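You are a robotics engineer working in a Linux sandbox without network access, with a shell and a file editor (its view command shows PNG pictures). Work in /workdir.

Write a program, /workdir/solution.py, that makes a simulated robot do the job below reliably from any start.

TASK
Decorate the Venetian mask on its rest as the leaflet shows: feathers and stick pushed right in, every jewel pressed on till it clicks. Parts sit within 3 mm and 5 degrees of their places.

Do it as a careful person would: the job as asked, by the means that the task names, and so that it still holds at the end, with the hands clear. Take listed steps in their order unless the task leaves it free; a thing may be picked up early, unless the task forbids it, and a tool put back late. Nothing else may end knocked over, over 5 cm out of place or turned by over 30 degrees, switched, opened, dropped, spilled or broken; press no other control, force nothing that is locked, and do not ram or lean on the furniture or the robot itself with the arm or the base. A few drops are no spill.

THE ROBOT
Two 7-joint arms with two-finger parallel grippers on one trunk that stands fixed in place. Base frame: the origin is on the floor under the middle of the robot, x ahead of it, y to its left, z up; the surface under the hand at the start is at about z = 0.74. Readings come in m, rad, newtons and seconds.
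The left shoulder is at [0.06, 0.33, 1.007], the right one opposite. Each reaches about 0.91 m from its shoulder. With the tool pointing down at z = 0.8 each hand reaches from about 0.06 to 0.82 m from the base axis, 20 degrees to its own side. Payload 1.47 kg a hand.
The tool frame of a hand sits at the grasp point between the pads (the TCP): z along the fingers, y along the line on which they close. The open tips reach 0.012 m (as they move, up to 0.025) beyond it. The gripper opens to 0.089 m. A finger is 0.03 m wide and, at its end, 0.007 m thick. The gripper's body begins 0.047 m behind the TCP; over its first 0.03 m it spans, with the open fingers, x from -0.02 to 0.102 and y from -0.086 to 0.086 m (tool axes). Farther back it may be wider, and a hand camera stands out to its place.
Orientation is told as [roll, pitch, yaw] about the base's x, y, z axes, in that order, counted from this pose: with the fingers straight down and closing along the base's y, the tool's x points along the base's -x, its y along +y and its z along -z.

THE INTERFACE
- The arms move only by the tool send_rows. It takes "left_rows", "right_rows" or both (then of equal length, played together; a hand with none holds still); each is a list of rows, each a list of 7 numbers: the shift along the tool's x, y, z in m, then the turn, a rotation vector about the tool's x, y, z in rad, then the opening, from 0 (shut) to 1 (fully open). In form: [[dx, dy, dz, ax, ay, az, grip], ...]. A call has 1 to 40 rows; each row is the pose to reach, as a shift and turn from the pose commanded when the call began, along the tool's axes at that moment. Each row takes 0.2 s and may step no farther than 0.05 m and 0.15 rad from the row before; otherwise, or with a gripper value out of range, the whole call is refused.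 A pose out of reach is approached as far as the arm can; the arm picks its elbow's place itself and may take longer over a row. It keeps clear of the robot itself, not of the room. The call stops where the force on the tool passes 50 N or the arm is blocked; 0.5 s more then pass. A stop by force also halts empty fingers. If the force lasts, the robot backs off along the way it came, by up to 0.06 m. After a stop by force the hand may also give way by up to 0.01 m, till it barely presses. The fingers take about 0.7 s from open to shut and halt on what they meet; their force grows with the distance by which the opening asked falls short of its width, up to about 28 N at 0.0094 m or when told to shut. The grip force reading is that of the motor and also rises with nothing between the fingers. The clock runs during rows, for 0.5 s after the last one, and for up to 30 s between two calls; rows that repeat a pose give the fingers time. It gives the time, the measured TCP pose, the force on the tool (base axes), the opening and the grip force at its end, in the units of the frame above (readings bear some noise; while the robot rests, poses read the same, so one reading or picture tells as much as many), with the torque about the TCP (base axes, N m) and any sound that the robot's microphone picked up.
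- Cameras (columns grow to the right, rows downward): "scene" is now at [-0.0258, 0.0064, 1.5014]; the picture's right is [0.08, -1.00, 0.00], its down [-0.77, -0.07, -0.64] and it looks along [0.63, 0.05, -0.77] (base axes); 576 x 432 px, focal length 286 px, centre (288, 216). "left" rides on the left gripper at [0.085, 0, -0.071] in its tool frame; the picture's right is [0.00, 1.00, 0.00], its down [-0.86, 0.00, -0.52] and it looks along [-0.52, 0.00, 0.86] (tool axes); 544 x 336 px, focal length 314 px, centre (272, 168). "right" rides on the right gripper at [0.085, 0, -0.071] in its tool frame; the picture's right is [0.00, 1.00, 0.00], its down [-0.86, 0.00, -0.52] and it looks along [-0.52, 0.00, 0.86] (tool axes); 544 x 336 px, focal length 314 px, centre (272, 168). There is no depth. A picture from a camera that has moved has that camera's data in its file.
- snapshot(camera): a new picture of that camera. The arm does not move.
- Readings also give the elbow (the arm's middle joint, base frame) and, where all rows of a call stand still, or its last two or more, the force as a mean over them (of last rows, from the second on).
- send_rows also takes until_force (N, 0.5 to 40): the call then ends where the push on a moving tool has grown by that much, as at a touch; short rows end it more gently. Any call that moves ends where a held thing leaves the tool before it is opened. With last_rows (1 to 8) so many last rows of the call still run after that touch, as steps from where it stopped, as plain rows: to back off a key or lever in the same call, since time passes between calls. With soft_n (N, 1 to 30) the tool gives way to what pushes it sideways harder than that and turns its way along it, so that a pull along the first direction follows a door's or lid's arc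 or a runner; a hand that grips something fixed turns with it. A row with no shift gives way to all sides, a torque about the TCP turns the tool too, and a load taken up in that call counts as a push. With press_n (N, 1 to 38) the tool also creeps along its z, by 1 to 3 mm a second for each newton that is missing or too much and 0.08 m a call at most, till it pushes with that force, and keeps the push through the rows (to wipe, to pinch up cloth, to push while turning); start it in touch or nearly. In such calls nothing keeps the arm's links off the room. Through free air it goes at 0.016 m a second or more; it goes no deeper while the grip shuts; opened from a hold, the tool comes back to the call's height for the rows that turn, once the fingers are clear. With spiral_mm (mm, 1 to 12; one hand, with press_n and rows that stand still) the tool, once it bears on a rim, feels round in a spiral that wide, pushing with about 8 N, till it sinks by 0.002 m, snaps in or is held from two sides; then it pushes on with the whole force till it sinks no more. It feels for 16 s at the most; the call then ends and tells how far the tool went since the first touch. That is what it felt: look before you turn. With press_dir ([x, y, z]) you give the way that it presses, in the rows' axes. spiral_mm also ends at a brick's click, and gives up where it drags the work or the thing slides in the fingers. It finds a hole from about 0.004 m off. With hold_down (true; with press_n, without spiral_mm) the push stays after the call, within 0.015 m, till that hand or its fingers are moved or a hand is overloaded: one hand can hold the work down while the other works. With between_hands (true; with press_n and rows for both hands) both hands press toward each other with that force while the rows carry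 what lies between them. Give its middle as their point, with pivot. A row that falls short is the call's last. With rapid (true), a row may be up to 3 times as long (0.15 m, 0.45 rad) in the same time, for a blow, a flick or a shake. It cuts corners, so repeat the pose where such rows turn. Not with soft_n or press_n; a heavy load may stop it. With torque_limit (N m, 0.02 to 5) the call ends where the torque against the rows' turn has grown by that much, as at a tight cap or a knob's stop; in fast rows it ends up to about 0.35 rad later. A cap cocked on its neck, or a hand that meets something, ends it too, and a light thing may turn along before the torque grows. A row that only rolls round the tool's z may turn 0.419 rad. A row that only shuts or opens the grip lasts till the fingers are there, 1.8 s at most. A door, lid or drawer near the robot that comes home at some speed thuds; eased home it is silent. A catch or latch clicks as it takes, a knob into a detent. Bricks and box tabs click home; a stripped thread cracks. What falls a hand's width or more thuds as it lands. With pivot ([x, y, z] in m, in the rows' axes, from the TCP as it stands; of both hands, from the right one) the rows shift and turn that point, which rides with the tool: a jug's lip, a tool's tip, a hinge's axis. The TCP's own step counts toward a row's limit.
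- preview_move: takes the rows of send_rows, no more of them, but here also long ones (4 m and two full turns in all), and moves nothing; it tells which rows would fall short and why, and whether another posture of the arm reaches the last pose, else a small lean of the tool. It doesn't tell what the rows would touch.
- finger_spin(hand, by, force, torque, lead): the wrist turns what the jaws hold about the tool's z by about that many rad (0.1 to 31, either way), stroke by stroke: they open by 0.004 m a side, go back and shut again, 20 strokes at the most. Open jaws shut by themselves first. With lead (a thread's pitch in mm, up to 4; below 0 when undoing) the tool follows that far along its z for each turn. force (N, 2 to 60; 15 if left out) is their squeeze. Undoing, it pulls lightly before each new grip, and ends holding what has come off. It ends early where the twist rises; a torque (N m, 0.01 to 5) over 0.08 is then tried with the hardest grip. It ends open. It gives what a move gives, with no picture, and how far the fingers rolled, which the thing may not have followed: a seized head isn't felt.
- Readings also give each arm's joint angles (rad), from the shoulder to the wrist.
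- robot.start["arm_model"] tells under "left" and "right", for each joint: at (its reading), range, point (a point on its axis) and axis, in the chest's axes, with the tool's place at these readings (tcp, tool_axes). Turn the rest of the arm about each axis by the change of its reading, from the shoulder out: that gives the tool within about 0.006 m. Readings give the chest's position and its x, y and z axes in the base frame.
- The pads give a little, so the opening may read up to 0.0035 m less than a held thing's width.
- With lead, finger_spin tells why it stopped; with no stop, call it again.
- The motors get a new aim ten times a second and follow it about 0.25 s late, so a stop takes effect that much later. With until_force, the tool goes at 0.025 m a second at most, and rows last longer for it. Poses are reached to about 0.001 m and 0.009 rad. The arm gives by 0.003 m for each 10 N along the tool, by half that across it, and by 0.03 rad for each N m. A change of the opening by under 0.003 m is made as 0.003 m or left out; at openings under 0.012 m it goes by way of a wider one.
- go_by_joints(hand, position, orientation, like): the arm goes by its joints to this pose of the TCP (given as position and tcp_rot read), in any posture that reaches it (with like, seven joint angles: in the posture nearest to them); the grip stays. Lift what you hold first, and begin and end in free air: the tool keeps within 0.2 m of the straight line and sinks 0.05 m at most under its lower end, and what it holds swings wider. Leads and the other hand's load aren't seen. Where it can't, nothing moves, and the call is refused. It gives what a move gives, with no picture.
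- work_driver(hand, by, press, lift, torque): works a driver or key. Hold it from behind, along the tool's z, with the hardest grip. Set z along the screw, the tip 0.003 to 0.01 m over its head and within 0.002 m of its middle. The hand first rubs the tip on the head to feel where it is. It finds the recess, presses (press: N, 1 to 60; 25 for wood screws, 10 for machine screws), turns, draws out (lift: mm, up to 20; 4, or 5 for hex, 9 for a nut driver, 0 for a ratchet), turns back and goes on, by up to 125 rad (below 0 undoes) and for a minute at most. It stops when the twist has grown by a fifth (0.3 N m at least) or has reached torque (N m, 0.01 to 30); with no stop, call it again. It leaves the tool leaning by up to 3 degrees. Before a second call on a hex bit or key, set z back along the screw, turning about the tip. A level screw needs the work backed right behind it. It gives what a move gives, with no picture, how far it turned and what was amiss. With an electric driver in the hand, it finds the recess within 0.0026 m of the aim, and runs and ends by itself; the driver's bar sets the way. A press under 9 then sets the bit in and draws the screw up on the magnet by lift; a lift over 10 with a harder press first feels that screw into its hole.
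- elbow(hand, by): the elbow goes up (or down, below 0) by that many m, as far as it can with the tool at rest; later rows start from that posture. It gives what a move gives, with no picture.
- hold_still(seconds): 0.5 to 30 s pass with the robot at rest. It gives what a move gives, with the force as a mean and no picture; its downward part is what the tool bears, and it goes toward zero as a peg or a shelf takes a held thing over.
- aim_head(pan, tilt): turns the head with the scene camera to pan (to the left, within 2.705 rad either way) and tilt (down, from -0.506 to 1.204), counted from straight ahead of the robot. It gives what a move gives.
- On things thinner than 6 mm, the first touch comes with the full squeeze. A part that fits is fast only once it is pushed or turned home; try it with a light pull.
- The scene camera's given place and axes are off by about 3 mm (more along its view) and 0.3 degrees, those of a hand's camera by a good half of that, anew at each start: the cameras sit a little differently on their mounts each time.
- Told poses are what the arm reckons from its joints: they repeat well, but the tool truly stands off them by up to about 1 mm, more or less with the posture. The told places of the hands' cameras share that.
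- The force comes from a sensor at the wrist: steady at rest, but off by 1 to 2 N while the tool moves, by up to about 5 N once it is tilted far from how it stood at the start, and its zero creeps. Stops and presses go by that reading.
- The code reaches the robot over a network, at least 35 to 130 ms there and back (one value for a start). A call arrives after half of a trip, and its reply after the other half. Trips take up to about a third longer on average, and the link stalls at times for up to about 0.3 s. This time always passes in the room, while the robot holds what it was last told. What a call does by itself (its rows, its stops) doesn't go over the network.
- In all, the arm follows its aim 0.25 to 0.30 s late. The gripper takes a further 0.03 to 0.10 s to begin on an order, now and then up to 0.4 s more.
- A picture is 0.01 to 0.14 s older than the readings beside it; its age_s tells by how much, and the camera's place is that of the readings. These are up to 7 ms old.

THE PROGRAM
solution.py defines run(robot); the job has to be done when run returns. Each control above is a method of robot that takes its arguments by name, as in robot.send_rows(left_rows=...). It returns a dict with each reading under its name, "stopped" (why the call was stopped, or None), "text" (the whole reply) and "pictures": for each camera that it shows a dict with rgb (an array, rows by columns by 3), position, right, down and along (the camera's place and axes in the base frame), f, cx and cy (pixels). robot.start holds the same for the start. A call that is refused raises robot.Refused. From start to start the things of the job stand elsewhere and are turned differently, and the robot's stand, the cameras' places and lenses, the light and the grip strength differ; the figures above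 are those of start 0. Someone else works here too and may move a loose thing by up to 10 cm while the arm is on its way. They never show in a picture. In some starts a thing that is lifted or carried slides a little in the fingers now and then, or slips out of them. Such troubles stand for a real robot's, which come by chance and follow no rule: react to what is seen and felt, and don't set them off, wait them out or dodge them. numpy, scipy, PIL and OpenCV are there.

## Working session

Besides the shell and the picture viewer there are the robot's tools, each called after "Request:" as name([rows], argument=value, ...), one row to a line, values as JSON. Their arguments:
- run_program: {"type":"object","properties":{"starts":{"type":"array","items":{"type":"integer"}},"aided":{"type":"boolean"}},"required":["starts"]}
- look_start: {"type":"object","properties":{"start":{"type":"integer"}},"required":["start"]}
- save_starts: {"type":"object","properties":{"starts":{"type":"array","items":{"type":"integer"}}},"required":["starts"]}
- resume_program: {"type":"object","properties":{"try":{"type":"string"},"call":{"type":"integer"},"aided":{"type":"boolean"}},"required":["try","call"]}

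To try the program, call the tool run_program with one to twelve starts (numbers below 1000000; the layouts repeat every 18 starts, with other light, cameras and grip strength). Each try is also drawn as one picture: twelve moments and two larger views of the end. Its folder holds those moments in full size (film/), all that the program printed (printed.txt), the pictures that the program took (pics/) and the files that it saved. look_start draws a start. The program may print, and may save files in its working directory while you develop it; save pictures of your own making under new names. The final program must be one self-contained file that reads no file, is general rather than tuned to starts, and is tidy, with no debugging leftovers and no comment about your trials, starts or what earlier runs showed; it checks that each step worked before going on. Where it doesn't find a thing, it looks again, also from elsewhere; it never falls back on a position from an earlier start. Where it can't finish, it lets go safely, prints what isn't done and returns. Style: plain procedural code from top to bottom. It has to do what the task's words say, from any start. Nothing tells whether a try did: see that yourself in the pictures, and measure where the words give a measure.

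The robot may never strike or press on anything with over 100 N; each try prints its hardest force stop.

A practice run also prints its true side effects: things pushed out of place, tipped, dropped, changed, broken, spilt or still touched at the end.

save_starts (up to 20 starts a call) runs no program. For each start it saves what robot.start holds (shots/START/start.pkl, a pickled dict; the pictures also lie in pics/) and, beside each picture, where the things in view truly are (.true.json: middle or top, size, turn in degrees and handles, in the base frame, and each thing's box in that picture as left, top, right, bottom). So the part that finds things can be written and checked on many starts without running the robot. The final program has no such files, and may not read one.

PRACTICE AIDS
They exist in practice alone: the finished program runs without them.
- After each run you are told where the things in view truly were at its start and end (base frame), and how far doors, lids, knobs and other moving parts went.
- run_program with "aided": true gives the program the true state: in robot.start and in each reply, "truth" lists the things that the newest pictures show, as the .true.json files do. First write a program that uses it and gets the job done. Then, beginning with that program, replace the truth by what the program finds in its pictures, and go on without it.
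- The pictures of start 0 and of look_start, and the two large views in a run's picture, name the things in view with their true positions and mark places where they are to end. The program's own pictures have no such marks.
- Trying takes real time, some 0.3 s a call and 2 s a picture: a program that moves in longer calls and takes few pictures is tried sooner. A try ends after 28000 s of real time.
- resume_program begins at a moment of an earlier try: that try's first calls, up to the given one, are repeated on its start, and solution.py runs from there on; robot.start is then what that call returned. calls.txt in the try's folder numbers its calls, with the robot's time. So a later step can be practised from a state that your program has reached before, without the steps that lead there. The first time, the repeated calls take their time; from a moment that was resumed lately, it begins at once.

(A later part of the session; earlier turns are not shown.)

```bash
cd /workdir/dev; cat p1_kit.py; cat ed.py
```

```text
"""Decorates the Venetian mask in the leaflet's order: stick and feathers, crown and brows,
frills and petal, then the jewels.

Every part is found by its colour and outline, first in the head camera and then in a hand
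camera. The hand cameras are calibrated on the mask itself. Poses are 4 x 4 matrices in metres.
"""
from contextlib import suppress

import cv2
import numpy as np
from numpy.linalg import inv, norm
from scipy.spatial.transform import Rotation

MM = 0.001
DEG = np.pi / 180
UP = np.array([0.0, 0.0, 1.0])


class Trouble(Exception):
    """A step did not work out."""


class OutOfReach(Trouble):
    """An arm fell short of a pose."""


class NotFound(Trouble):
    """A thing is nowhere to be had in the work area."""


# ---------------------------------------------------------------- geometry

def pose(at=(0, 0, 0), yaw=0.0, pitch=0.0, roll=0.0):
    T = np.eye(4)
    T[:3, :3] = Rotation.from_euler('xyz', [roll, pitch, yaw]).as_matrix()
    T[:3, 3] = at
    return T


def twist(x):
    """The pose for a shift x[:3] and a rotation vector x[3:6]."""
    T = np.eye(4)
    T[:3, :3] = cv2.Rodrigues(np.array(x[3:6], float))[0]
    T[:3, 3] = x[:3]
    return T


def untwist(T):
    return np.r_[T[:3, 3], Rotation.from_matrix(T[:3, :3]).as_rotvec()]


def shifted(T, by):
    T = T.copy()
    T[:3, 3] += by
    return T


def raised(T, by):
    return shifted(T, UP * by)


def apply(T, points):
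    return np.asarray(points) @ T[:3, :3].T + T[:3, 3]


def unit(v):
    return v / (norm(v, axis=-1, keepdims=True) + 1e-12)


def wrap(angle):
    return (angle + np.pi) % (2 * np.pi) - np.pi


def yaw_of(T):
    return np.arctan2(T[1, 0], T[0, 0])


def tilt_of(T):
    return np.arccos(np.clip(T[2, 2], -1, 1))


def ramp(x, zero, one):
    return np.clip((x - zero) / (one - zero), 0, 1)


def outline(text, mirror=False):
    """A polygon from 'x,y' pairs in mm; with mirror, the text gives its left half."""
    points = np.array([pair.split(',') for pair in text.split()], float) * MM
    return np.vstack([points, points[-2:0:-1] * [1, -1]]) if mirror else points


def circle(centre, radius, count=12):
    angle = np.arange(count) * 2 * np.pi / count
    return np.asarray(centre) + radius * np.c_[np.cos(angle), np.sin(angle)]


# ---------------------------------------------------------------- the kit
# The mask's frame lies in the middle of its top face: x toward the feathers, y to the left.

BOARD_Z, TABLE_Z = -26 * MM, -37 * MM
BOARD = outline('-189,-420 151,-420 151,420 -189,420')
CARD = 4 * MM

RIM = """56.6,0 56.6,4 61.6,4 61,14.1 60.3,18.4 57.4,28.2 53.7,36.8 51.7,39.8 46.8,36.5 42.4,43
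    47.4,46.4 40.2,54.9 32.4,61.9 30.4,65 29.5,67.3 29.1,71.2 29,86.3 28.1,91.8 25.4,103 22.8,110.4
    19.3,118.2 12.8,130.1 -3.3,122 -9.6,119.1 -14.7,117.4 -26.6,114 -33.2,111.3 """
FACE = outline(RIM + """-30.7,106.7 -36.2,103.2 -42,98.6 -48,92.4 -51.6,86 -56.8,74.4 -60,63.1
    -60.3,55.8 -57.3,40.4 -56.2,29.7 -56.3,22.2 -57.6,15.6 -59.5,10.7 -62.4,5 -66.2,0""", True)
MASK = outline(RIM + """-45.2,102.8 -53.7,93.5 -61.2,77.4 -65.6,59 -61.4,23.5 -66.3,8.7
    -73.8,0""", True)
EYE = outline("""-14.3,89.6 -12.5,73.4 -12.5,67.1 -14.1,53.8 -15.3,48 -18.6,38 -22.7,30.7 -25.9,26.7
    -30.6,22.4 -39.1,17.4 -42,26.6 -43,31.8 -43.1,41.6 -41.4,52.3 -38.1,61.8 -32.5,71.7 -29.3,76.1
    -24.4,81.6""")
EYE_MIDDLES = np.array([(-27, 55, 0), (-27, -55, 0)]) * MM
CROWN = outline("""101.7,0 96.4,4.5 88.1,10.7 83.3,13.9 80.3,15.2 77.7,16 69.6,16.4 73.1,20.9
    75.2,24.6 78.7,33.9 68.5,36.1 65.3,36.1 58.9,34.8 62.4,40.5 63.7,44.1 65.6,51.8 58.2,53.2
    55.2,53.3 45.9,51.1 50.2,59.1 53.7,69.8 46.7,69 43,68 34.8,64.6 27.5,50.2 23.4,42.8 17.9,33.6
    13.9,28.2 9.6,23.1 0.6,14.2 -7.3,7.7 -17.3,0""", True)
PETAL = outline("""68.2,0 57,10 49.3,16.3 45.9,18.5 41.6,20.4 35.5,22.2 31,23 25.7,23.1 19.3,21.8
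    15.8,20.5 9.5,17.2 -2.1,9.6 -13.4,0""", True)
BROW = outline("""37.7,125.8 35,124.4 31.9,122.1 29.2,119.3 24.9,113.7 21.6,122.5 19.4,126.5
    14,133.6 12.4,123 11.7,115.1 11.5,91.9 10.1,74.9 7.3,59.2 3.4,46.8 -0.5,38.3 -7,28.4 -14.2,20.7
    -19.2,15.8 -27.5,9.4 -40,1.4 -38,0.9 -18.2,0.9 -0.1,14.9 4.3,19.2 12.5,28.1 18.4,36.3 24.8,47.4
    32,62.1 40.8,77.2 35.6,76.4 31.8,74.4 41.5,92.8 43,97.2 45.8,108.7 39.9,106.6 37.6,105.4
    32.1,101 35.2,108.7 36.4,113.7""")
FRILL = outline("""-16.9,131.2 -24,124.4 -26,121.6 -28.2,115.5 -31.3,120 -36,124.4 -44.2,128.1
    -46.2,118.2 -46.4,113.5 -45.7,107.4 -50.8,109.4 -54.9,110.1 -61,109.6 -65.1,108.6 -62.4,98.6
    -58.5,91.2 -64.1,89.7 -66.4,88.3 -72.1,83 -65,74.6 -61.1,71.9 -53.2,68 -44.7,77.9 -37.5,85.8
    -30,92.7 -24.1,97 -11.2,104 -10.7,112.4 -11.1,118 -12.3,121.8""")

# A feather's or the stick's frame lies in the end that goes in, with x along it.
QUILL = outline('1.2,4 45,4 45,-4 1.2,-4')
VANE = outline("""44,0 44,1.5 50,4.8 56,7.4 64,10 74,12.4 85,13.9 96,14.5 106,14.3 116,13.3 126,11.2
    134,8.6 140,5.8 143.8,2.9 145.2,0""", True)
FERRULE = outline('0.5,4.5 26,4.5 26,-4.5 0.5,-4.5')
SHAFT = outline('26,4.5 135.5,4.5 135.5,-4.5 26,-4.5')
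BALL = circle((145 * MM, 0), np.array([10, 7]) * MM)  # As it looks from over the shaft.

# The tops of the pegs.
PEGS = {name: np.array(top) * MM for name, top in {
    'upper middle': (46.8, 0, 14), 'lower middle': (18.8, 0, 14),
    'left crown': (36.8, 38, 10), 'right crown': (36.8, -38, 10),
    'left inner brow': (10.8, 42, 10), 'right inner brow': (10.8, -42, 10),
    'left outer brow': (22.8, 91, 10), 'right outer brow': (22.8, -91, 10),
    'left cheek': (-38.2, 98, 10), 'right cheek': (-38.2, -98, 10),
    'left short': (-52.2, 82, 6), 'right short': (-52.2, -82, 6)}.items()}

# The middle of each socket's mouth, with x pointing out of it.
SOCKETS = {
    'purple feather': pose(np.array([58.8, 49.25, -11.1]) * MM, 33.75 * DEG),
    'orange feather': pose(np.array([73.8, 0, -11.1]) * MM, 0),
    'teal feather': pose(np.array([58.8, -49.25, -11.1]) * MM, -33.75 * DEG),
    'stick': pose(np.array([-58.0, -104.7, -11.6]) * MM, -147.9 * DEG)}

# Flat parts, drawn where they belong: colour, outline, pegs, layer, and the grip (x, y, heading,
# width). The grips put one pad along an edge and the other on a point opposite its middle.
FLATS = {
    'crown': ('purple', CROWN, ['upper middle', 'lower middle', 'left crown', 'right crown'], 1,
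              (57, 49.5, 62, 53.8)),
    'left brow': ('yellow', BROW, ['left inner brow', 'left outer brow'], 1, (28.6, 105, 89.5, 34)),
    'right brow': ('yellow', BROW * [1, -1], ['right inner brow', 'right outer brow'], 1,
                   (28.6, -105, -89.5, 34)),
    'left frill': ('pink', FRILL, ['left cheek', 'left short'], 1, (-51.9, 96.3, 46.5, 36.3)),
    'right frill': ('pink', FRILL * [1, -1], ['right cheek', 'right short'], 1,
                    (-51.9, -96.3, -46.5, 36.3)),
    'petal': ('pink', PETAL, ['upper middle', 'lower middle'], 2, (28.3, 0, 180, 46.2))}

# What the cameras look for: layers of (colour, height, thickness, outline, holes).
SHAPES = {'mask': [('white', 0, 0, FACE, [EYE, EYE * [1, -1]])],
          'stick': [('purple', 0, 0, SHAFT, []), ('quill', 1.5 * MM, 3 * MM, FERRULE, []),
                    ('quill', 0, 0, BALL, [])]}
SHAPES.update({name: [(colour, 0, CARD, edge, [circle(PEGS[peg][:2], 2.4 * MM) for peg in pegs])]
               for name, (colour, edge, pegs, _, _) in FLATS.items()})
SHAPES.update({colour + ' feather': [(colour, 0, 0, VANE, []), ('quill', 4 * MM, 8 * MM, QUILL, [])]
               for colour in ('purple', 'orange', 'teal')})

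# The jewel for each peg, and the heading at which the fingers have room there.
JEWELS = {'upper middle': ('pearl', 180), 'lower middle': ('red', 180),
          'right crown': ('green', -90), 'left crown': ('green', 90),
          'right outer brow': ('blue', -120), 'right inner brow': ('blue', -135),
          'left inner brow': ('blue', 135), 'left outer brow': ('blue', 120),
          'right cheek': ('teal', -90), 'left cheek': ('teal', 90)}
import glob
def ed(*pairs):
    for a,b in zip(pairs[::2],pairs[1::2]):
        fs=[f for f in sorted(glob.glob('/workdir/dev/p[0-9]_*.py'))+['/workdir/dev/dbg.py'] if a in open(f).read()]
        if len(fs)!=1 or open(fs[0]).read().count(a)!=1: print('!!! NO UNIQUE MATCH',fs,a[:70]); continue
        s=open(fs[0]).read(); open(fs[0],'w').write(s.replace(a,b))
def fn(src):
    """replaces whole top-level functions by name; unknown ones go in front of the next known one"""
    import re
    pend=''
    for part in re.split(r'\n\n\n(?=def )',src.strip('\n')):
        name=re.match(r'def (\w+)',part).group(1)
        for f in sorted(glob.glob('/workdir/dev/p[0-9]_*.py')):
            s=open(f).read(); m=re.search(r'^def %s\(.*?(?=\n\n\n|\n*\Z)'%name,s,re.S|re.M)
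            if m: open(f,'w').write(s[:m.start()]+pend+part+s[m.end():]); pend=''; break
        else: pend+=part+'\n\n\n'
    if pend: print('!!! NOT PLACED',pend[:60])
def rm(*names):
    import re
    for name in names:
        for f in sorted(glob.glob('/workdir/dev/p[0-9]_*.py')):
            s=open(f).read(); open(f,'w').write(re.sub(r'^def %s\(.*?(\n\n\n|\Z)'%name,'',s,flags=re.S|re.M).rstrip('\n')+'\n')
```

```bash
cd /workdir/dev; cat p2_motion.py p3_vision.py
```

```text
# ---------------------------------------------------------------- the arms

DOWN = np.diag([-1.0, 1.0, -1.0, 1.0])
SIDE = {'left': 1, 'right': -1}
OTHER = {'left': 'right', 'right': 'left'}
WIDE = 88.8 * MM
MOUNT = pose((0.085, 0, -0.071), 90 * DEG, 0, -0.5434)
EASY_POSTURE = [0.0, 0.3, 0.5, 1.9, -0.2, 1.1, 0.0]

state = {}
arms = {'left': {}, 'right': {}}


def tip_length(opening):
    """How far the fingertips, which swing on links, reach beyond the TCP."""
    return np.sqrt(0.055 ** 2 - (0.0355 - (WIDE - opening) / 2) ** 2) - 0.030


def tool(tips, heading, lean=0.0, opening=0.0):
    """The tool's pose with its fingertips at a point. The camera looks along the heading,
    and a lean over 0 tips the wrist that way."""
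    return pose(tips, heading, lean) @ DOWN @ pose((0, 0, -tip_length(opening)))


def angles(T):
    return Rotation.from_matrix((T @ DOWN)[:3, :3]).as_euler('xyz')


def from_shoulder(hand, point):
    """Level distance and bearing of a point from that arm's shoulder."""
    dx, dy = point[0] - 0.06, point[1] - 0.33 * SIDE[hand]
    return np.hypot(dx, dy), np.arctan2(dy, dx)


def wrist_room(hand, T):
    """How far the wrist stays from the end of its turn at this pose."""
    return abs(wrap(angles(T)[2] - from_shoulder(hand, T[:3, 3])[1]))


def read(reply):
    state['reply'] = reply
    if any(sound in str(reply.get('heard')) for sound in ('snap', 'click')):
        state['clicked'] = True
    for hand, arm in arms.items():
        roll, pitch, yaw = reply[hand + '_tcp_rot']
        arm['at'] = pose(reply[hand + '_position'] + arm['offset'], yaw, pitch, roll) @ DOWN
        arm['force'] = np.array(reply[hand + '_contact_force'])
        arm['opening'] = reply[hand + '_opening']
        arm['joints'] = np.array(reply[hand + '_joint angles'])


def track_aim(hand, asked, stopped):
    """Rows count from the commanded pose, which is not told. It lies close to the measured pose,
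    but for the way by which the arm gives under a load."""
    arm = arms[hand]
    load = max(0.0, norm(arm['force']) - 1)
    slack = 0.3 * MM if stopped else 0.6 * MM + 1.2 * MM * load
    gap = np.clip((asked[:3, 3] - arm['at'][:3, 3]) * (1 if load else 0.7), -slack, slack)
    turn = untwist(inv(arm['at']) @ asked)[3:]
    turn *= min(0.9, (0.005 + 0.002 * load) / (norm(turn) + 1e-9))
    arm['aim'] = shifted(arm['at'] @ twist(np.r_[0, 0, 0, turn]), gap)


def between(hand, A, B, yaw, step):
    """Poses from A to B, turning the way round that the wrist allows; also the yaw reached."""
    a, b = angles(A), angles(B)
    a[2] = yaw
    b[2] = yaw + wrap(b[2] - yaw)
    way = B[:3, 3] - A[:3, 3]
    middle = from_shoulder(hand, B[:3, 3])[1] + SIDE[hand] * np.pi
    if abs(b[2] - middle) > np.pi + (0.6 if abs(b[2] - a[2]) < 0.3 else 0.15):
        b[2] = middle + wrap(b[2] - middle)
    count = int(max(norm(way) / step, norm(b - a) / min(0.13, 12 * step))) + 1
    shares = np.arange(1, count + 1) / count
    return [pose(A[:3, 3] + way * s, *(a + (b - a) * s)[::-1]) @ DOWN for s in shares], b[2]


def move(hand, *targets, opening=None, step=35 * MM, rest=0, **options):
    """Moves through the targets; tells whether a touch ended the move."""
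    arm = arms[hand]
    if opening is not None:
        arm['grip'] = float(np.clip(opening / WIDE, 0, 1))
    poses, yaw = [], arm['yaw']
    for A, B in zip((arm['aim'],) + targets, targets or (arm['aim'],)):
        more, yaw = between(hand, A, B, yaw, step)
        poses += more
    poses += poses[-1:] * rest
    for first in range(0, len(poses), 40):
        part = poses[first:first + 40]
        rows = [untwist(inv(arm['aim']) @ T).tolist() + [arm['grip']] for T in part]
        reply = state['robot'].send_rows(**{hand + '_rows': rows}, **options)
        read(reply)
        track_aim(hand, part[-1], bool(reply['stopped']) or 'press_n' in options)
        note_yaw(hand)
        empty = 'left the tool' in str(reply['stopped']) or not holds(hand)
        if arm['taken'] is not None and empty:
            arm['taken'] = None
            raise Trouble('it slipped out of the fingers')
        if reply['stopped'] and options:
            return True
        if reply['stopped']:
            raise Trouble(reply['stopped'])
        off = untwist(inv(arm['at']) @ part[-1])
        if not options and (norm(off[:3]) > 10 * MM or norm(off[3:]) > 0.06):
            arm['strained'] = True
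            raise OutOfReach(f'the {hand} arm fell short')
    return False


def holds(hand):
    return arms[hand]['opening'] > arms[hand]['grip'] * WIDE + 1.5 * MM


def note_yaw(hand):
    """Keeps the tool's yaw unwrapped, going by the last joint."""
    arm = arms[hand]
    about = from_shoulder(hand, arm['at'][:3, 3])[1] + SIDE[hand] * (np.pi + arm['joints'][6])
    arm['yaw'] = about + wrap(angles(arm['aim'])[2] - about)


def set_grip(hand, opening):
    move(hand, opening=opening, rest=1)


def feel(hand, *targets, force=2.5, step=1.2 * MM):
    """Moves slowly; tells whether something was touched."""
    return move(hand, *targets, step=step, until_force=force)


def approach(hand, T, opening=None):
    """Moves through what should be free air, ready to stop."""
    if move(hand, T, opening=opening, step=5 * MM, rest=1, until_force=5):
        raise Trouble(f'the {hand} hand met something')


def above(T):
    return raised(T, max(0.0, state['safe z'] - T[2, 3]))


def travel(hand, T, opening=None):
    """Goes to a pose at a height that clears the mask. The hand turns well in front of the leaflet,
    and carries things over the board rather than over the table's edge."""
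    def within(P, least=-1.0, most=1.0):
        x = (inv(state['board']) @ P)[0, 3]
        return shifted(above(P), state['board'][:3, 0] * (np.clip(x, least, most) - x))

    park(OTHER[hand])
    state['hand'], now = hand, arms[hand]['aim']
    rise = state['safe z'] - now[2, 3]
    if rise > 2 * MM:
        halfway = raised(now, rise / 2)
        now = above(now) if arms[hand]['taken'] is None else within(now, least=-150 * MM)
        move(hand, halfway, now, step=12 * MM)
    turns = abs(wrap(angles(T)[2] - angles(now)[2])) > 20 * DEG or wrist_room(hand, T) < 30 * DEG
    way = [within(P, most=40 * MM) for P in (now, T) if turns]
    folded = arms[hand]['joints'][1] < 0 and arms[hand]['taken'] is None
    if turns and folded and wrist_room(hand, T) < 65 * DEG:
        # Turning far while the arm unfolds would swing its first joint to the end of its travel.
        way.insert(1, pose(way[1][:3, 3], from_shoulder(hand, T[:3, 3])[1] + np.pi) @ DOWN)
    move(hand, *way, above(T), opening=opening, rest=1)
    if T[2, 3] < state['safe z']:
        approach(hand, T)


def is_wound(hand):
    """Whether an arm's joints have drifted so far that it is inexact or cannot go on."""
    return arms[hand]['strained'] or max(abs(arms[hand]['joints'][[0, 2, 4]])) > 2.1


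def park(hand):
    """Takes a hand out of the way, and unwinds its arm there. It rises on a slant, since an arm
    that reaches far across may not be able to lift straight up."""
    arm = arms[hand]
    T = tool((0.30, 0.60 * SIDE[hand], 0.98), 110 * DEG * SIDE[hand])
    if norm(arm['at'][:3, 3] - T[:3, 3]) < 0.02:
        return
    now = above(arm['aim'])
    aside = shifted(now, 0.15 * (T - now)[:3, 3])
    with suppress(OutOfReach):
        move(hand, now, raised(aside, max(0.0, 0.90 - aside[2, 3])), T)
    if is_wound(hand):
        read(state['robot'].go_by_joints(hand=hand, position=(T[:3, 3] - arm['offset']).tolist(),
                                         orientation=angles(T).tolist(), like=EASY_POSTURE))
        arm.update(aim=arm['at'], strained=False)
        note_yaw(hand)
        if state['reply']['stopped']:
            raise Trouble(state['reply']['stopped'])


def begin(robot):
    state.clear()
    state.update({'robot': robot, 'safe z': 0.86, 'mask': pose((0.5, 0, 0.74 - TABLE_Z)),
                  'mask known': False, 'calibrated': False, 'work': list(SHAPES['mask']),
                  'done': [], 'shaken': [], 'homes': {}, 'overviews': {}, 'on peg': None,
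                  'clicked': False,
                  'gains': {camera: np.ones(3) for camera in ('scene', 'left', 'right')}})
    for arm in arms.values():
        arm.update(offset=np.zeros(3), grip=1.0, mount=MOUNT, taken=None, strained=False)
    read(robot.start)
    for hand, arm in arms.items():
        arm['aim'] = arm['at']
        note_yaw(hand)


# ---------------------------------------------------------------- pictures

# Hue and its spread in degrees, and the saturation from which a colour counts.
COLOURS = {'red': (356, 9, 0.5), 'pink': (336, 11, 0.35), 'purple': (272, 22, 0.25),
           'blue': (227, 16, 0.4), 'teal': (183, 17, 0.35), 'green': (135, 22, 0.35),
           'yellow': (48, 9, 0.65), 'orange': (25, 9, 0.68),
           'gold': (41, 12, 0.65), 'quill': (43, 11, 0.62)}


def picture(camera):
    shot = state['robot'].snapshot(camera=camera)['pictures'][camera]
    view = {'camera': camera, 'f': shot['f'], 'middle': np.array([shot['cx'], shot['cy']]) - 0.5,
            'rgb': cv2.GaussianBlur(np.float32(shot['rgb'] * state['gains'][camera]), (0, 0), 0.6),
            'clear': np.ones(shot['rgb'].shape[:2], np.float32)}
    if camera == 'scene':
        view['at'] = pose(shot['position'])
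        view['at'][:3, :3] = np.c_[shot['right'], shot['down'], shot['along']]
        return view
    arm = arms[camera]
    view['tool'] = arm['at']
    view['at'] = arm['at'] @ arm['mount']
    half, tip = arm['opening'] / 2, tip_length(arm['opening'])
    for side in (1, -1):
        for thick, low, high in ((7, 0, 11), (12, 10, 28), (22, 27, 50)):
            cover(view, apply(arm['at'], [(x * MM, side * (half + y * MM), tip - z * MM)
                                          for x in (-16, 16) for y in (0, thick)
                                          for z in (low, high)]))
    return view


def project(view, points):
    seen = apply(inv(view['at']), points)
    return seen[..., :2] / np.maximum(seen[..., 2:], 0.01) * view['f'] + view['middle']


def onto(view, pixels, z):
    """Where the rays through pixels meet a level."""
    flat = (np.asarray(pixels) - view['middle']) / view['f']
    rays = np.insert(flat, 2, 1, axis=-1) @ view['at'][:3, :3].T
    return view['at'][:3, 3] + rays * (z - view['at'][2, 3]) / np.minimum(rays[..., 2:], -0.05)


def sample(image, pixels):
    pixels = np.float32(np.clip(pixels, -9, 999))
    return cv2.remap(image, pixels[..., 0], pixels[..., 1], cv2.INTER_LINEAR)


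def cover(view, points, convex=True):
    """Marks what lies behind these points as hidden."""
    corners = np.int32(np.round(project(view, points)))
    corners = cv2.convexHull(corners) if convex else corners
    cv2.fillPoly(view['clear'], [corners], 0)
    cv2.polylines(view['clear'], [corners], True, 0, 5)


def cover_part(view, shape, T):
    for _, top, thickness, edge, _ in shape:
        for z in (top, top - thickness):
            cover(view, apply(T, np.insert(edge, 2, z, axis=1)), False)


def likeness(view, colour):
    """How well each pixel fits a colour, from 0 to 1."""
    if colour in view:
        return view[colour]
    hue, saturation, value = cv2.split(cv2.cvtColor(view['rgb'], cv2.COLOR_RGB2HSV))
    if colour == 'white':
        bright = np.percentile(value, 80)
        fit = ramp(saturation, 0.28, 0.14) * ramp(value, 0.35 * bright, 0.6 * bright)
    else:
        middle, width, least = COLOURS[colour]
        fit = (ramp(abs((hue - middle + 180) % 360 - 180), 1.4 * width, 0.8 * width)
               * ramp(saturation, least - 0.09, least + 0.09) * ramp(value, 8, 20))
    if colour == 'quill':  # Where it mirrors the lamp, it is pale yellow or white.
        pale = (ramp(abs(hue - 54), 14, 10) * ramp(saturation, 0.04, 0.1)
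                + ramp(view['rgb'].min(2), 220, 235))
        fit = np.maximum(fit, np.minimum(pale, 1) * ramp(value / np.median(value), 1.2, 1.35))
    if colour == 'orange':  # Shadows on the board have the same hue.
        fit *= ramp(value / (cv2.dilate(value * fit, np.ones((25, 25))) + 1), 0.6, 0.75)
    view[colour] = np.float32(fit)
    return view[colour]


def plan_view(view, frame, extent, cell):
    """The pixels at which a level grid round a frame is seen; rows run along y, columns along x."""
    x, y = (np.arange(-int(half / cell), int(half / cell) + 1) * cell for half in extent)
    grid = np.dstack([*np.meshgrid(x, y), np.zeros((len(y), len(x)))])
    return apply(frame, grid), project(view, apply(frame, grid))


# ---------------------------------------------------------------- finding parts by their outlines

def middle_of(shape):
    points = np.vstack([layer[3] for layer in shape])
    middle = (points.min(0) + points.max(0)) / 2
    return np.r_[middle, 0], norm(points - middle, axis=1).max()


def search(view, shape, frame, extent, cell, yaws):
    """Slides and turns a part's outline over a level area; gives the best score and pose."""
    middle, radius = middle_of(shape)
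    half = int(radius / cell) + 5
    grid, pixels = plan_view(view, frame, np.add(extent, half * cell), cell)
    clear = sample(view['clear'], pixels)
    maps = [sample(likeness(view, layer[0]), pixels) * clear + 0.15 * (1 - clear)
            for layer in shape]
    best = -1, frame
    for yaw in yaws:
        place = pose(yaw=yaw) @ pose(-middle)
        stamps = np.zeros((len(maps), 2 * half + 1, 2 * half + 1), np.float32)
        for stamp, (_, _, _, edge, holes) in zip(stamps, shape):
            polygons = [apply(place, np.insert(p, 2, 0, 1))[:, :2] for p in [edge] + holes]
            cv2.fillPoly(stamp, [np.int32(p / cell + half + 0.5) for p in polygons], 1)
        whole = stamps.max(0)
        ring = cv2.dilate(whole, np.ones((9, 9))) - whole
        kernels = [stamp - 0.7 * ring * stamp.sum() / ring.sum() for stamp in stamps]
        scores = sum(cv2.matchTemplate(seen, kernel, cv2.TM_CCORR)
                     for seen, kernel in zip(maps, kernels)) / whole.sum()
        _, score, _, (column, row) = cv2.minMaxLoc(scores)
        if score > best[0]:
            best = score, pose(grid[row + half, column + half], yaw_of(frame)) @ place
    return best


def edge_points(polygon, is_hole):
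    """Points along a polygon, and normals that point away from the material."""
    ends = np.roll(polygon, -1, axis=0)
    lengths = np.r_[0, np.cumsum(norm(ends - polygon, axis=1))]
    steps = np.arange(0.6 * MM, lengths[-1], min(1.5 * MM, lengths[-1] / 24))
    side = np.searchsorted(lengths, steps) - 1
    along = unit(ends - polygon)[side]
    sign = np.sign(cv2.contourArea(np.float32(polygon), True)) * (-1 if is_hole else 1)
    return polygon[side] + along * (steps - lengths[side])[:, None], sign * along[:, ::-1] * [1, -1]


def match_edges(view, shape, T, reach):
    """Looks across a part's outline for its edge. Gives a row for each point in sight: its place
    on the part, the pixel found, the direction across the edge and a weight."""
    rows, sight = [], dict(view, clear=view['clear'].copy())
    across = np.arange(-reach - 2.5, reach + 2.6, 0.5)
    for layer in reversed(shape):
        colour, top, thickness, edge, holes = layer
        for polygon in [edge] + holes:
            points, out = edge_points(polygon, polygon is not edge)
            points, out = np.insert(points, 2, top, axis=1), np.insert(out, 2, 0, axis=1)
            pixels, beside, foot = (project(view, apply(T, points + step))
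                                    for step in (0, np.cross(UP, out) * 1e-4, -UP * thickness))
            normals = unit(beside - pixels)[:, ::-1] * [-1, 1]
            wall = np.sum((foot - pixels) * normals, axis=1)
            line = pixels[:, None] + normals[:, None] * across[:, None]
            like, rgb = sample(likeness(view, colour), line), sample(view['rgb'], line)
            change = norm(rgb[:, :-2] - rgb[:, 2:], axis=2)
            before, here, after = change[:, 3:-5], change[:, 4:-4], change[:, 5:-3]
            strength = (ramp(like[:, :-10] - like[:, 10:] * (wall < 1)[:, None], 0.1, 0.5)
                        * ramp(here, 2, 6) * (here >= before) * (here >= after))
            best = np.arange(len(points)), np.argmax(here * strength, axis=1)
            bend = np.minimum(before[best] - 2 * here[best] + after[best], -1e-3)
            fraction = np.clip((before[best] - after[best]) / bend / 4, -0.5, 0.5)
            offset = across[5:-5][best[1]] + fraction
            # Where the side wall shows, the edge found may be its top or its foot.
            points[:, 2] -= thickness * ((wall > 0) & (offset > wall / 2))
            weight = strength[best] * np.where(wall < 1, 1, 0.4 if reach < 3 else 0.1)
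            in_sight = sample(sight['clear'], line[:, abs(across) <= 2]).min(1) > 0.99
            found = pixels + normals * offset[:, None]
            rows.append(np.c_[points, found, normals, weight][in_sight])
        cover_part(sight, [layer], T)
    return np.vstack(rows)


def misfit(view, T, rows):
    return np.sum((project(view, apply(T, rows[:, :3])) - rows[:, 3:5]) * rows[:, 5:7], axis=1)


def fit_outline(views, shape, T, spread, reaches=(8, 4, 2), mount_spread=None):
    """Refines a part's pose on its edges; spread tells how far off its x, y, z and turns may be.
    With mount_spread the camera's place on the hand is refined too. Gives the pose, and the
    share of the outline in sight that fits."""
    middle = pose(middle_of(shape)[0])
    scale = np.r_[0.3, spread, [] if mount_spread is None else mount_spread]
    cameras = [view['at'] for view in views]

    def place(x):
        if mount_spread is not None:
            for view, camera in zip(views, cameras):
                view['at'] = camera @ twist((x * scale)[7:])
        return T @ middle @ twist((x * scale)[1:7]) @ inv(middle)

    def errors(x):
        P, margin = place(x), x[0] * scale[0]
        return np.concatenate([misfit(v, P, rows) for v, rows in zip(views, matches)]) + margin

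    x = np.zeros(len(scale))
    for reach in reaches:
        P = place(x)
        matches = [match_edges(view, shape, P, reach) for view in views]
        strength = np.concatenate([rows[:, 7] for rows in matches])
        for width in (reach / 1.5, reach / 3, reach / 4):
            error = errors(x)
            slopes = np.array([errors(x + d) - error for d in np.eye(len(x)) * 0.01]) / 0.01
            weighted = slopes * strength / (1 + (error / width) ** 2) ** 2
            x = x - np.linalg.solve(weighted @ slopes.T + np.eye(len(x)), weighted @ error + x)
    fits = np.sum((abs(errors(x)) < 0.6 * reaches[-1]) * (strength > 0.15))
    return place(x), fits / max(len(strength), 20)


def spread(level, height, tilt, turn):
    return np.array([level * MM, level * MM, height * MM, tilt * DEG, tilt * DEG, turn * DEG])


def balance_white(view, T):
    """Sets a camera's colour gains by the mask's white card."""
    spots = np.array([(x, y, 0) for x in range(-8, 30, 4) for y in range(-60, 61, 4)]) * MM
    pixels = project(view, apply(T, spots))[None]
    white = np.median(sample(view['rgb'], pixels)[sample(view['clear'], pixels) > 0.99], axis=0)
    state['gains'][view['camera']] *= np.clip(white.mean() / white, 0.7, 1.4)
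```

```bash
cd /workdir/dev; cat p5_find.py p6_parts.py
```

```text
# ---------------------------------------------------------------- the mask and the work area

NEAREST, REACH = 0.16, 0.70

# Where the fingertips stand for the pictures of the work area, in the board's frame.
STANDS = [(85, 270, 190), (85, -270, 190), (70, 0, 190), (-125, 270, 120), (-125, 120, 120),
          (-125, -80, 120), (-125, -280, 120), (-10, 170, 150), (-10, -170, 150),
          (60, 430, 220), (60, -430, 220), (-90, 430, 220), (-90, -430, 220)]


def find_mask():
    for hand in arms:
        park(hand)
    for pan, tilt in ((0, 0.98), (0.4, 0.9), (-0.4, 0.9), (0, 0.7)):
        read(state['robot'].aim_head(pan=pan, tilt=tilt))
        view = picture('scene')
        score, M = search(view, state['work'], pose((0.5, 0, state['mask'][2, 3])), (0.25, 0.35),
                          4 * MM, np.arange(-90, 91, 6) * DEG)
        if score > (0.6 if len(state['work']) == 1 else 0.4):
            return fit_outline([view], state['work'], M, spread(10, 0.01, 0.01, 5), (3, 2))[0]
    raise NotFound('the mask is not in sight')


def calibrate(hand):
    """Fits a hand camera's mount and the mask's pose to pictures from all sides and one touch."""
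    M, side, views = state['mask'], SIDE[hand], []
    for heading, x, y, z in ((250, 0, 0, 70), (270, 0, 0, 70), (180, 0, -45, 70), (180, 0, 45, 70),
                             (90, 0, 0, 70), (20, 20, 0, 35)):
        travel(hand, M @ tool(np.array([x, y * side, z]) * MM, heading * side * DEG), WIDE)
        views.append(picture(hand))
        if len(views) == 1:
            yaws = np.arange(-8, 9, 2) * DEG
            score, M = search(views[0], state['work'], M, (0.03, 0.03), 2 * MM, yaws)
            if score < 0.4:
                raise Trouble('the mask is not where it was seen')
            balance_white(views[0], M)
    bridge = M @ tool((-25 * MM, 0, 0), 20 * side * DEG)
    move(hand, raised(bridge, 25 * MM), opening=0, rest=4)
    approach(hand, raised(bridge, 8 * MM))
    if not feel(hand, raised(bridge, -12 * MM), step=MM):
        raise Trouble('the mask was not felt')
    M = raised(M, arms[hand]['at'][2, 3] - bridge[2, 3])
    M, share = fit_outline(views[1:], state['work'], M, spread(5, 0.1, 0.1, 2), (12, 8, 4, 2, 2),
                           spread(3, 3, 0.3, 0.3))
    if share < 0.75:
        raise Trouble('the pictures of the mask do not agree')
    arms[hand]['mount'] = inv(views[1]['tool']) @ views[1]['at']
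    state['mask'] = state['board'] = pose(M[:3, 3], yaw_of(M))
    state['safe z'] = M[2, 3] + 58 * MM
    return M


def slide_mask(hand):
    """Slides the mask to its seat under two fingertips, and on in a small circle round it."""
    fingers = tool((-12 * MM, 0, 0), np.pi, 0, 40 * MM)
    start = state['mask'] @ fingers
    approach(hand, raised(start, 18 * MM), 40 * MM)
    feel(hand, start)
    move(hand, rest=4, press_n=5)
    way = untwist(inv(start) @ state['board'] @ fingers)
    end = arms[hand]['aim'] @ twist(way * 12 * MM / max(norm(way[:3]), 12 * MM))
    turns = np.arctan2(way[1], way[0]) + np.arange(0, 361, 30) * DEG
    ring = [end @ pose(np.array([np.cos(turn), np.sin(turn), 0]) * 3.5 * MM) for turn in turns]
    state['shaken'][:] = SOCKETS
    move(hand, end, *ring, end, step=MM, rest=2, press_n=5)


def seat_mask():
    """Makes sure that the mask lies down on its rest, and does not ride on the two bosses that fill
    its eyes."""
    hand, level = hand_for(state['mask'][:3, 3]), state['board'][2, 3]
    for _ in range(6):
        go_to_look(hand, state['mask'] @ tool((0, 0, 90 * MM), np.pi))
        M, share = fit_outline([picture(hand)], state['work'], state['mask'], spread(6, 3, 3, 2),
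                               (16, 8, 4, 2, 2))
        if share < 0.6:
            state['mask known'] = False
            raise Trouble('the mask is not where it was')
        state['mask'] = pose((*M[:2, 3], level), yaw_of(M))
        if apply(M, EYE_MIDDLES)[:, 2].max() < level + 2.2 * MM:
            break
        slide_mask(hand)
    else:
        raise Trouble('the mask does not go back on its rest')
    if norm((state['mask'] - state['board'])[:3, 3]) > 2.5 * MM:  # The board has been moved.
        state['board'] = state['mask']


def prepare():
    """Finds the mask. The first time, it also makes both hands agree on where it is."""
    state['mask'] = find_mask()
    if state['calibrated']:
        seat_mask()
    else:
        state['board'] = state['mask']
        by_left, by_right = calibrate('left'), calibrate('right')
        yaw = (yaw_of(by_left) + yaw_of(by_right)) / 2
        state['mask'] = state['board'] = pose(by_right[:3, 3], yaw)
        gap, left = (by_right - by_left)[:3, 3], arms['left']
        left['offset'] = left['offset'] + gap
        left['at'], left['aim'] = shifted(left['at'], gap), shifted(left['aim'], gap)
    state.update({'calibrated': True, 'mask known': True})


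def follow_mask(view):
    """Brings the mask's pose up to date. It has some play on its rest, and so have the flat parts
    on their pegs. If it has gone farther, it is off its seat or the board has been moved."""
    for play, reaches in ((1, (4, 2, 2)), (6, (16, 8, 4, 2)), (1, (8, 6))):
        loose = spread(play, 0.01, 0.01, play / 3)
        M, share = fit_outline([view], state['work'], state['mask'], loose, reaches)
        if share > 0.6:
            break
    if share <= 0.6 or norm((M - state['board'])[:3, 3]) > 3 * MM:
        state['mask known'] = False
        raise Trouble('the mask is not where it was')
    state['mask'] = M


def go_to_look(hand, T):
    if is_wound(hand):
        park(hand)
    travel(hand, T, WIDE)


def overview(stand, hand=None):
    T = state['board'] @ tool(np.array(stand) * MM, np.pi, 0, WIDE)
    hand = hand or hand_for(T[:3, 3], reach=0.62)
    go_to_look(hand, T)
    return picture(hand)


def overviews(guess):
    """Pictures of the work area: first those at hand, then new ones. These begin where the last
    attempt ended, or else near a guess in the board's frame."""
    yield from reversed(list(state['overviews'].values()))
    near = apply(inv(state['board']), state['ended at']) / MM if state['attempt'] else guess
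    for stand in sorted(STANDS, key=lambda s: np.hypot(2 * (s[0] - 40 - near[0]), s[1] - near[1])):
        state['overviews'].pop(stand, None)
        state['overviews'][stand] = overview(stand)
        yield state['overviews'][stand]


def room_on_board(view):
    """Gives a function that tells how far rows of points lie from all that is not smooth wood."""
    area = state['board'] @ pose((*BOARD.mean(0), BOARD_Z))
    pixels = plan_view(view, area, np.ptp(BOARD, axis=0) / 2, 2 * MM)[1]
    rgb = sample(cv2.blur(view['rgb'], (3, 3)), pixels)
    hue, saturation, value = cv2.split(cv2.cvtColor(rgb, cv2.COLOR_RGB2HSV))
    usual = cv2.medianBlur(np.uint8(np.clip(value, 0, 255)), 11)
    bare = ((abs(hue - 32) < 12) & (abs(saturation - 0.39) < 0.24)
            & (abs(value - usual) < 0.09 * usual + 2) & (sample(view['clear'], pixels) > 0.99))
    room = cv2.distanceTransform(np.pad(np.uint8(bare), 1), cv2.DIST_L2, 5) * 2 * MM

    def room_at(points):
        return sample(room, (apply(inv(state['board']), points)[..., :2] - BOARD[0]) / (2 * MM) + 1)

    return room_at


def forget(point, radius):
    """Blanks a place in the pictures at hand, since what they show there is out of date."""
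    for view in state['overviews'].values():
        cover(view, np.insert(circle(point[:2], radius), 2, point[2], axis=1))


def stretch(hand, point):
    """How far an arm reaches out to a point; one that is too near the shoulder, or close across the
    front of the trunk, counts as far."""
    far, bearing = from_shoulder(hand, point)
    if far > 0.45 and -SIDE[hand] * bearing > 70 * DEG:
        return max(far, REACH - 0.02)
    return REACH + NEAREST - far if far < NEAREST + 0.01 else far


def is_handy(hand, point):
    return stretch(hand, point) < REACH - 0.05


def hand_for(*points, reach=REACH):
    """The hand at work if it reaches the points, else the one that reaches them better."""
    far = {hand: max(stretch(hand, point) for point in points) for hand in arms}
    return state['hand'] if far[state['hand']] < reach else min(far, key=far.get)


def take(hand, G, width, room, squeeze, lift=MM):
    """Lowers the open fingers round a thing and shuts them on it; gives the tool's pose."""
    arm = arms[hand]
    opening = width + 2 * room
    approach(hand, raised(G, 16 * MM), opening)
    if feel(hand, G, step=1.6 * MM):
        if arm['at'][2, 3] > G[2, 3] + 3.5 * MM:
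            raise Trouble('the fingers came down on something')
        move(hand, raised(arm['aim'], lift + tip_length(width) - tip_length(opening)))
    set_grip(hand, width - squeeze)
    if abs(arm['opening'] - width) > 3 * MM:
        set_grip(hand, opening)
        raise Trouble('the grip missed')
    arm['taken'] = arm['at']
    return arm['at']


def release(hand, room, *way_out):
    """Opens the fingers by so much a side and lifts them clear."""
    arms[hand]['taken'] = None
    set_grip(hand, arms[hand]['opening'] + 2 * room)
    move(hand, *way_out or [above(arms[hand]['aim'])], step=8 * MM, rest=1)


def let_go():
    """Puts what a hand holds back where it was taken, lifts the hands and unwinds the arms."""
    for hand, arm in arms.items():
        with suppress(OutOfReach):
            if arm['taken'] is not None:
                T = arm['taken']
                if norm(arm['at'][:2, 3] - T[:2, 3]) > 3 * MM:
                    travel(hand, above(T))
                feel(hand, T, step=2 * MM)
                release(hand, 3 * MM)
            elif arm['at'][2, 3] < state['safe z'] - 2 * MM:
                move(hand, above(arm['aim']), step=8 * MM)
        if is_wound(hand) and arm['taken'] is None:
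            park(hand)


# ---------------------------------------------------------------- feathers, stick and flat parts

ROD_LEVELS = np.array([-12 * MM, BOARD_Z + 4 * MM, TABLE_Z + 4 * MM])
NUDGES = np.array([(0, 0), (-1, 0), (1, 0), (0, -1), (0, 1), (-1, -1), (-2, 0), (2, 0), (0, -2),
                   (0, 2), (-1, 1)]) * 1.1 * MM


def grip_of(name):
    """The tool's pose in a part's frame, and the part's width there."""
    if name == 'stick':
        return tool((50 * MM, 0, -6.5 * MM), 0, 0, 8.5 * MM), 8.5 * MM
    if name in SOCKETS:
        return tool((42 * MM, 0, 0.7 * MM), 0, -15 * DEG, 8 * MM), 8 * MM
    x, y, heading, width = FLATS[name][4]
    depth = 7 if name == 'crown' else 5.5
    return tool(np.array([x, y, -depth]) * MM, heading * DEG, 0, width * MM), width * MM


def least_share(name):
    """How much of a part's outline has to fit; stripes and barbs break an outline up."""
    return 0.3 if name == 'stick' else 0.55 if name in SOCKETS else 0.75


def look_at_part(hand, name, T):
    """A part's pose from two close pictures, or None if it is not there. Most likely it lies
    level, but after a slip it may lean on something or lie on the mask."""
    shape, (grip, width) = SHAPES[name], grip_of(name)
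    middle = middle_of(shape)[0]
    if name == 'petal' and T[:3, 0] @ state['mask'][:3, 0] < 0:
        # From afar its ends look alike, and a needless half turn winds the arm up.
        T = T @ pose(middle, np.pi) @ pose(-middle)
    travel(hand, raised(T @ grip @ pose((0, 45 * MM, 0)), 60 * MM), WIDE)
    first, fits = picture(hand), []
    for lift, play in ((0, 1), (0, 6), (20 * MM, 6)):
        area = pose(onto(first, project(first, apply(T, middle)), T[2, 3] + lift), yaw_of(T))
        P = search(first, shape, area, (0.03, 0.03), 1.5 * MM, np.r_[-9:10:3, 171:190:3] * DEG)[1]
        loose = spread(3, 2 * play, play, 3) * [1, 1, 1, 0.01 if name in SOCKETS else 1, 1, 1]
        P, share = fit_outline([first], shape, P, loose, (8, 6, 4, 2))
        fits.append((share - 0.015 * play, loose, P))
    share, loose, T = max(fits, key=lambda fit: fit[0])
    if share < 0.75 * least_share(name):
        return None
    approach(hand, raised(T @ grip, 24 * MM), width + 36 * MM)
    second = picture(hand)
    T = fit_outline([first, second], shape, T, loose * [1, 1, 2.5, 3, 3, 1], (8, 4, 2, 2))[0]
    gaps = state['board'][2, 3] + ROD_LEVELS - apply(T, middle)[2]
    if name in SOCKETS and min(abs(gaps)) < 4 * MM and tilt_of(T) < 3.5 * DEG:
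        T = pose((*T[:2, 3], state['board'][2, 3] + ROD_LEVELS[np.argmin(abs(gaps))]), yaw_of(T))
    T, share = fit_outline([second], shape, T, spread(1, 0.01, 0.01, 1), (4, 2))
    return T if share > least_share(name) else None


def find_part(name):
    """Searches the work area for a part; gives the hand that is over it, and its pose."""
    shape = SHAPES[name]
    middle = middle_of(shape)[0]
    side = -1 if name in SOCKETS or name.startswith('right') else 1
    for view in overviews((-150 if name == 'stick' else 50, 300 * side)):
        area = pose(onto(view, view['middle'], state['board'][2, 3] - 13 * MM))
        score, T = search(view, shape, area, (0.18, 0.26), 2.5 * MM, np.arange(0, 360, 5) * DEG)
        loose = spread(4, 0.1 if name in SOCKETS else 4, 0.5, 4)
        T, share = fit_outline([view], shape, T, loose, (4, 3, 2))
        if score > 0.3 and share > least_share(name) * (0.5 if score > 0.65 else 1):
            also = apply(place_of(name), middle) if name in FLATS else T[:3, 3]
            hand = hand_for(apply(T, middle), also, reach=0)
            found = look_at_part(hand, name, T)
            for old in state['overviews'].values():
                cover_part(old, shape, T)
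            if found is not None:
                return hand, found
    raise NotFound('it was not found')


def other_grips(name):
    """All the ways in which the pads meet a part at opposite points: a frame between them, with y
    along the line on which they close, and the width."""
    edges = [edge for *_, edge, _ in SHAPES[name] if edge is not BALL]
    points = np.vstack([edge_points(edge, False)[0] for edge in edges])
    for heading in np.arange(0, 360, 180 if name in SOCKETS else 6) * DEG:
        along, across = (points @ pose(yaw=heading)[:2, :2]).T
        for x in np.arange(along.min(), along.max(), 5 * MM):
            xs, ys = (values[abs(along - x) < 15 * MM] for values in (along - x, across))
            sides, width = (ys.min(), ys.max()), np.ptp(ys)
            a, b = (xs[(abs(ys - y) < 0.7 * MM) & (abs(xs) < 11 * MM)] for y in sides)
            if 7 * MM < width < 78 * MM and abs(a[:, None] - b).min(initial=1) < 0.12 * width:
                yield pose(yaw=heading) @ pose((x, sum(sides) / 2, 0)), width


def footprint(G, width):
    """Points under the fingertips as they come down for a grip."""
    return apply(G, [(x * MM, side * (width / 2 + y * MM), tip_length(width))
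                     for x in range(-15, 16, 3) for y in (5, 8, 11) for side in (1, -1)])


def failures_at(G):
    """How often a grip much like this one has failed."""
    return sum(norm((G - B)[:3, 3]) < 12 * MM and abs(G[:3, 1] @ B[:3, 1]) > 0.95
               for B in state['bad grips'])


def free_grip(hand, name, T, goal):
    """The grip for which the fingers have the most room where a part lies, and the width there.
    The hand keeps clear of the leaflet and of its wrist's limit, also with the part at its goal."""
    middle = apply(T, middle_of(SHAPES[name])[0])
    room = room_on_board(overview(apply(inv(state['board']), middle) / MM + (-20, 0, 150), hand))

    def upright(frame, width):
        x, y, z = (T @ frame)[:3, 1]
        return (pose((T @ frame)[:3, 3], np.arctan2(-x, y), 0, np.arcsin(z))
                @ tool((0, 0, -5 * MM), 0, 0, width)), width

    def is_awkward(G):
        return (inv(state['board']) @ G @ MOUNT)[0, 3] > 140 * MM or wrist_room(hand, G) < 15 * DEG

    def cost(grip):
        G, width = grip
        crowding = ramp(room(footprint(G, width)[None]), 4 * MM, 0).mean()
        lopsided = 2 * abs(G[2, 1]) + 2 * norm(G[:2, 3] - middle[:2])
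        awkward = is_awkward(G) or is_awkward(goal @ inv(T) @ G)
        return crowding + lopsided + awkward + failures_at(G)

    return min((upright(*grip) for grip in other_grips(name)), key=cost)


def bare_place(hand, name, T, fingers):
    """The place in front of the mask where a part and the fingers round it have the most room."""
    room = room_on_board(overview((-100, 60 * SIDE[hand], 170), hand))
    middle = middle_of(SHAPES[name])[0]
    edge = np.vstack([rim(np.eye(4), layer[3])[::2] for layer in SHAPES[name]])
    inside = [middle + (edge[::2] - middle) * share for share in (0.25, 0.5, 0.75) if name in FLATS]
    points = np.vstack([edge, *inside, fingers, footprint(*grip_of(name))])
    places = [state['board'] @ pose((x * MM, y * MM, BOARD_Z + CARD), yaw * DEG) @ pose(-middle)
              for x in range(-160, -99, 10) for y in range(-160, 161, 10)
              for yaw in range(0, 360, 15)]
    crowding = ramp(room(np.array([apply(P, points) for P in places])), 12 * MM, 0).mean(1)
    turns = np.array([abs(wrap(yaw_of(P) - yaw_of(T))) for P in places])
    return places[np.argmin(crowding + 0.02 * turns)]


def set_aside(name, T):
    """Lays a part where it can be gripped in the usual way: where that has worked before, or else
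    on the bare board."""
    home, middle = state['homes'].get(name, T), middle_of(SHAPES[name])[0]
    hand = hand_for(apply(T, middle), apply(home, middle), reach=0.62)
    G, width = free_grip(hand, name, T, home)
    place = bare_place(hand, name, T, footprint(inv(T) @ G, width)) if home is T else home
    travel(hand, above(G), width + 8 * MM)
    down = place @ inv(T) @ lift_part(hand, G, width, 4 * MM, min(width, 6 * MM))
    travel(hand, raised(down, 20 * MM))
    feel(hand, raised(down, -4 * MM), step=2 * MM)
    release(hand, 4 * MM)
    state['homes'].pop(name, None)
    state['bad grips'].clear()


def lift_part(hand, G, width, room, squeeze):
    state['bad grips'].append(G)
    at = take(hand, G, width, room, squeeze)
    if feel(hand, raised(at, 10 * MM), force=5, step=4 * MM):
        release(hand, 3 * MM)
        raise Trouble('it is caught on something')
    state['bad grips'].pop()
    return at


def pick_part(hand, name, T):
    """Grips a part and lifts it a little; gives its pose in the tool's frame."""
    grip, width = grip_of(name)
    if tilt_of(T) > 8 * DEG or failures_at(T @ grip):
        set_aside(name, T)
        raise Trouble('it had to be laid straight first')
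    squeeze = 8 * MM if name in SOCKETS else 5.5 * MM
    held = inv(lift_part(hand, T @ grip, width, 5 * MM, squeeze)) @ T
    held[1, 3] = inv(grip)[1, 3]
    if name in FLATS:
        state['homes'].setdefault(name, T)
    return held


def sight(hand, name, held):
    """Takes the held part's pose in the fingers, and the mask's, from one picture."""
    view = picture(hand)
    if name in SOCKETS:
        play = np.array([MM, 0.3 * MM, MM, 0.01 * DEG, 2 * DEG, 0.2 * DEG])
    else:
        play = spread(2, 0.3, 1, 3)
    T, share = fit_outline([view], SHAPES[name], view['tool'] @ held, play, (12, 6, 3, 2))
    if name in FLATS and share < 0.5:
        raise Trouble('it has shifted in the fingers')
    cover_part(view, SHAPES[name], T)
    follow_mask(view)
    return inv(view['tool']) @ T


def check_part(hand, name):
    """Looks at a part on the mask; gives its pose, and its shift and turn from where it belongs."""
    shape = SHAPES[name]
    if arms[hand]['grip'] < 1:
        set_grip(hand, WIDE)
    view = picture(hand)
    in_sight = dict(view, clear=view['clear'].copy())
    if name in SOCKETS:
        cover_part(in_sight, state['work'], state['mask'])
    play = spread(3, 0.1, 0.5, 2) if name in SOCKETS else spread(2, 2, 2, 2)
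    T, share = fit_outline([in_sight], shape, place_of(name), play, (12, 8, 4, 2, 2))
    if share < least_share(name):
        raise Trouble('it is not in its place')
    cover_part(view, shape, T)
    follow_mask(view)
    middle = pose(middle_of(shape)[0])
    return T, untwist(inv(place_of(name) @ middle) @ T @ middle)


def depth_in(name, T):
    return -(inv(state['mask'] @ SOCKETS[name]) @ T)[0, 3]


def push_in(hand, name, T):
    """Grips a feather or the stick that is in its socket, and pushes till it meets the end."""
    if name == 'stick':
        grip, width = tool((75 * MM, 0, -5 * MM), 0, 0, 8.5 * MM), 8.5 * MM
    else:
        grip, width = tool((98 * MM, 0, -4 * MM), 0, -10 * DEG, 28.8 * MM), 28.8 * MM
    travel(hand, above(T @ grip), width + 16 * MM)
    at = take(hand, T @ grip, width, 8 * MM, 5 * MM)
    way = (DEPTH + 9 * MM - depth_in(name, T)) * (state['mask'] @ SOCKETS[name])[:3, 0]
    touched = feel(hand, shifted(at, -way), force=2.5, step=0.8 * MM)
    release(hand, 5 * MM)
    if not touched:
        raise Trouble('it was not felt to reach the end of its socket')


def insert_rod(name):
    """Pushes a feather or the stick right into its socket. A feather comes in with its far end
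    raised, which would else brush the leaflet. It is aimed a little high, since one that comes in
    low wedges and levers the mask off its rest."""
    hand, T = find_part(name)
    if depth_in(name, T) > 2 * MM and norm((inv(place_of(name)) @ T)[1:3, 3]) < 6 * MM:
        return push_in(hand, name, T)
    held = pick_part(hand, name, T)
    rise, high = (0, 0) if name == 'stick' else (-7 * DEG, 0.4 * MM)

    def way_in(depth, nudge=(0, 0)):
        tip = pose((-depth, nudge[1], nudge[0] + high), 0, rise * ramp(depth, 9 * MM, -3 * MM))
        return state['mask'] @ SOCKETS[name] @ tip @ inv(held)

    def reached():
        return depth_in(name, arms[hand]['at'] @ held)

    travel(hand, raised(way_in(-3 * MM), 15 * MM))
    for count, nudge in enumerate(NUDGES):
        seen = sight(hand, name, held)
        if count and norm((seen - held)[:3, 3]) > 2.2 * MM:
            held = seen
        approach(hand, way_in(-3 * MM, nudge))
        touched = feel(hand, way_in(9 * MM, nudge), way_in(DEPTH + 9 * MM, nudge), force=3)
        if touched and reached() > DEPTH - 4 * MM:
            break
        move(hand, way_in(min(9 * MM, reached()), nudge), way_in(-4 * MM, nudge),
             raised(way_in(-3 * MM), 15 * MM), step=4 * MM, rest=1)
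    else:
        raise Trouble('it does not go into its socket')
    if reached() < DEPTH - 1.5 * MM:
        feel(hand, way_in(DEPTH + 10 * MM, nudge), force=6)
    release(hand, 5 * MM)
    if check_part(hand, name)[1][0] > 4 * MM:
        raise Trouble('it is not right in')


def lay_flat(name):
    """Lowers a flat part over its pegs."""
    hand, T = find_part(name)
    held = pick_part(hand, name, T)
    travel(hand, raised(state['mask'], 24 * MM) @ inv(held))
    for nudge in NUDGES:
        seen = sight(hand, name, held)
        grip = pose((*nudge, 0)) @ inv(seen)
        hover, seat = raised(state['mask'], 21 * MM) @ grip, place_of(name) @ grip
        approach(hand, hover)
        feel(hand, seat, force=2)
        if arms[hand]['at'][2, 3] < seat[2, 3] + (7 if name == 'crown' else 5) * MM:
            break
        move(hand, raised(hover, 3 * MM), step=5 * MM, rest=1)
    else:
        raise Trouble('it does not go over its pegs')
    release(hand, 3 * MM)
    off = check_part(hand, name)[1]
    if norm(off[:3]) > 2.5 * MM or norm(off[3:]) > 2.6 * DEG:
        raise Trouble('it does not lie flat on the mask')
    colour, edge, _, layer, _ = FLATS[name]
    state['work'].append((colour, layer * CARD, CARD, edge, []))


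def push_home(name):
    """Pushes a feather or the stick right in once more, since work on the mask may loosen them.
    The jaws shut on the socket's line, which also sets them straight."""
    G = place_of(name) @ tool((75 * MM, 0, 0), 0, -10 * DEG)
    hand = min(arms, key=lambda h: stretch(h, G[:3, 3]) + 0.1 * (wrist_room(h, G) < 15 * DEG))
    go_to_look(hand, above(G))
    out, aside = check_part(hand, name)[1][:2]
    for _ in range(3):
        push_in(hand, name, place_of(name) @ pose((out, 0, 0)))
        out, aside = check_part(hand, name)[1][:2]
        if max(out, abs(aside)) < 1.4 * MM:
            break
    if max(out, abs(aside)) > 2.8 * MM:
        raise Trouble('it is not right in')
```

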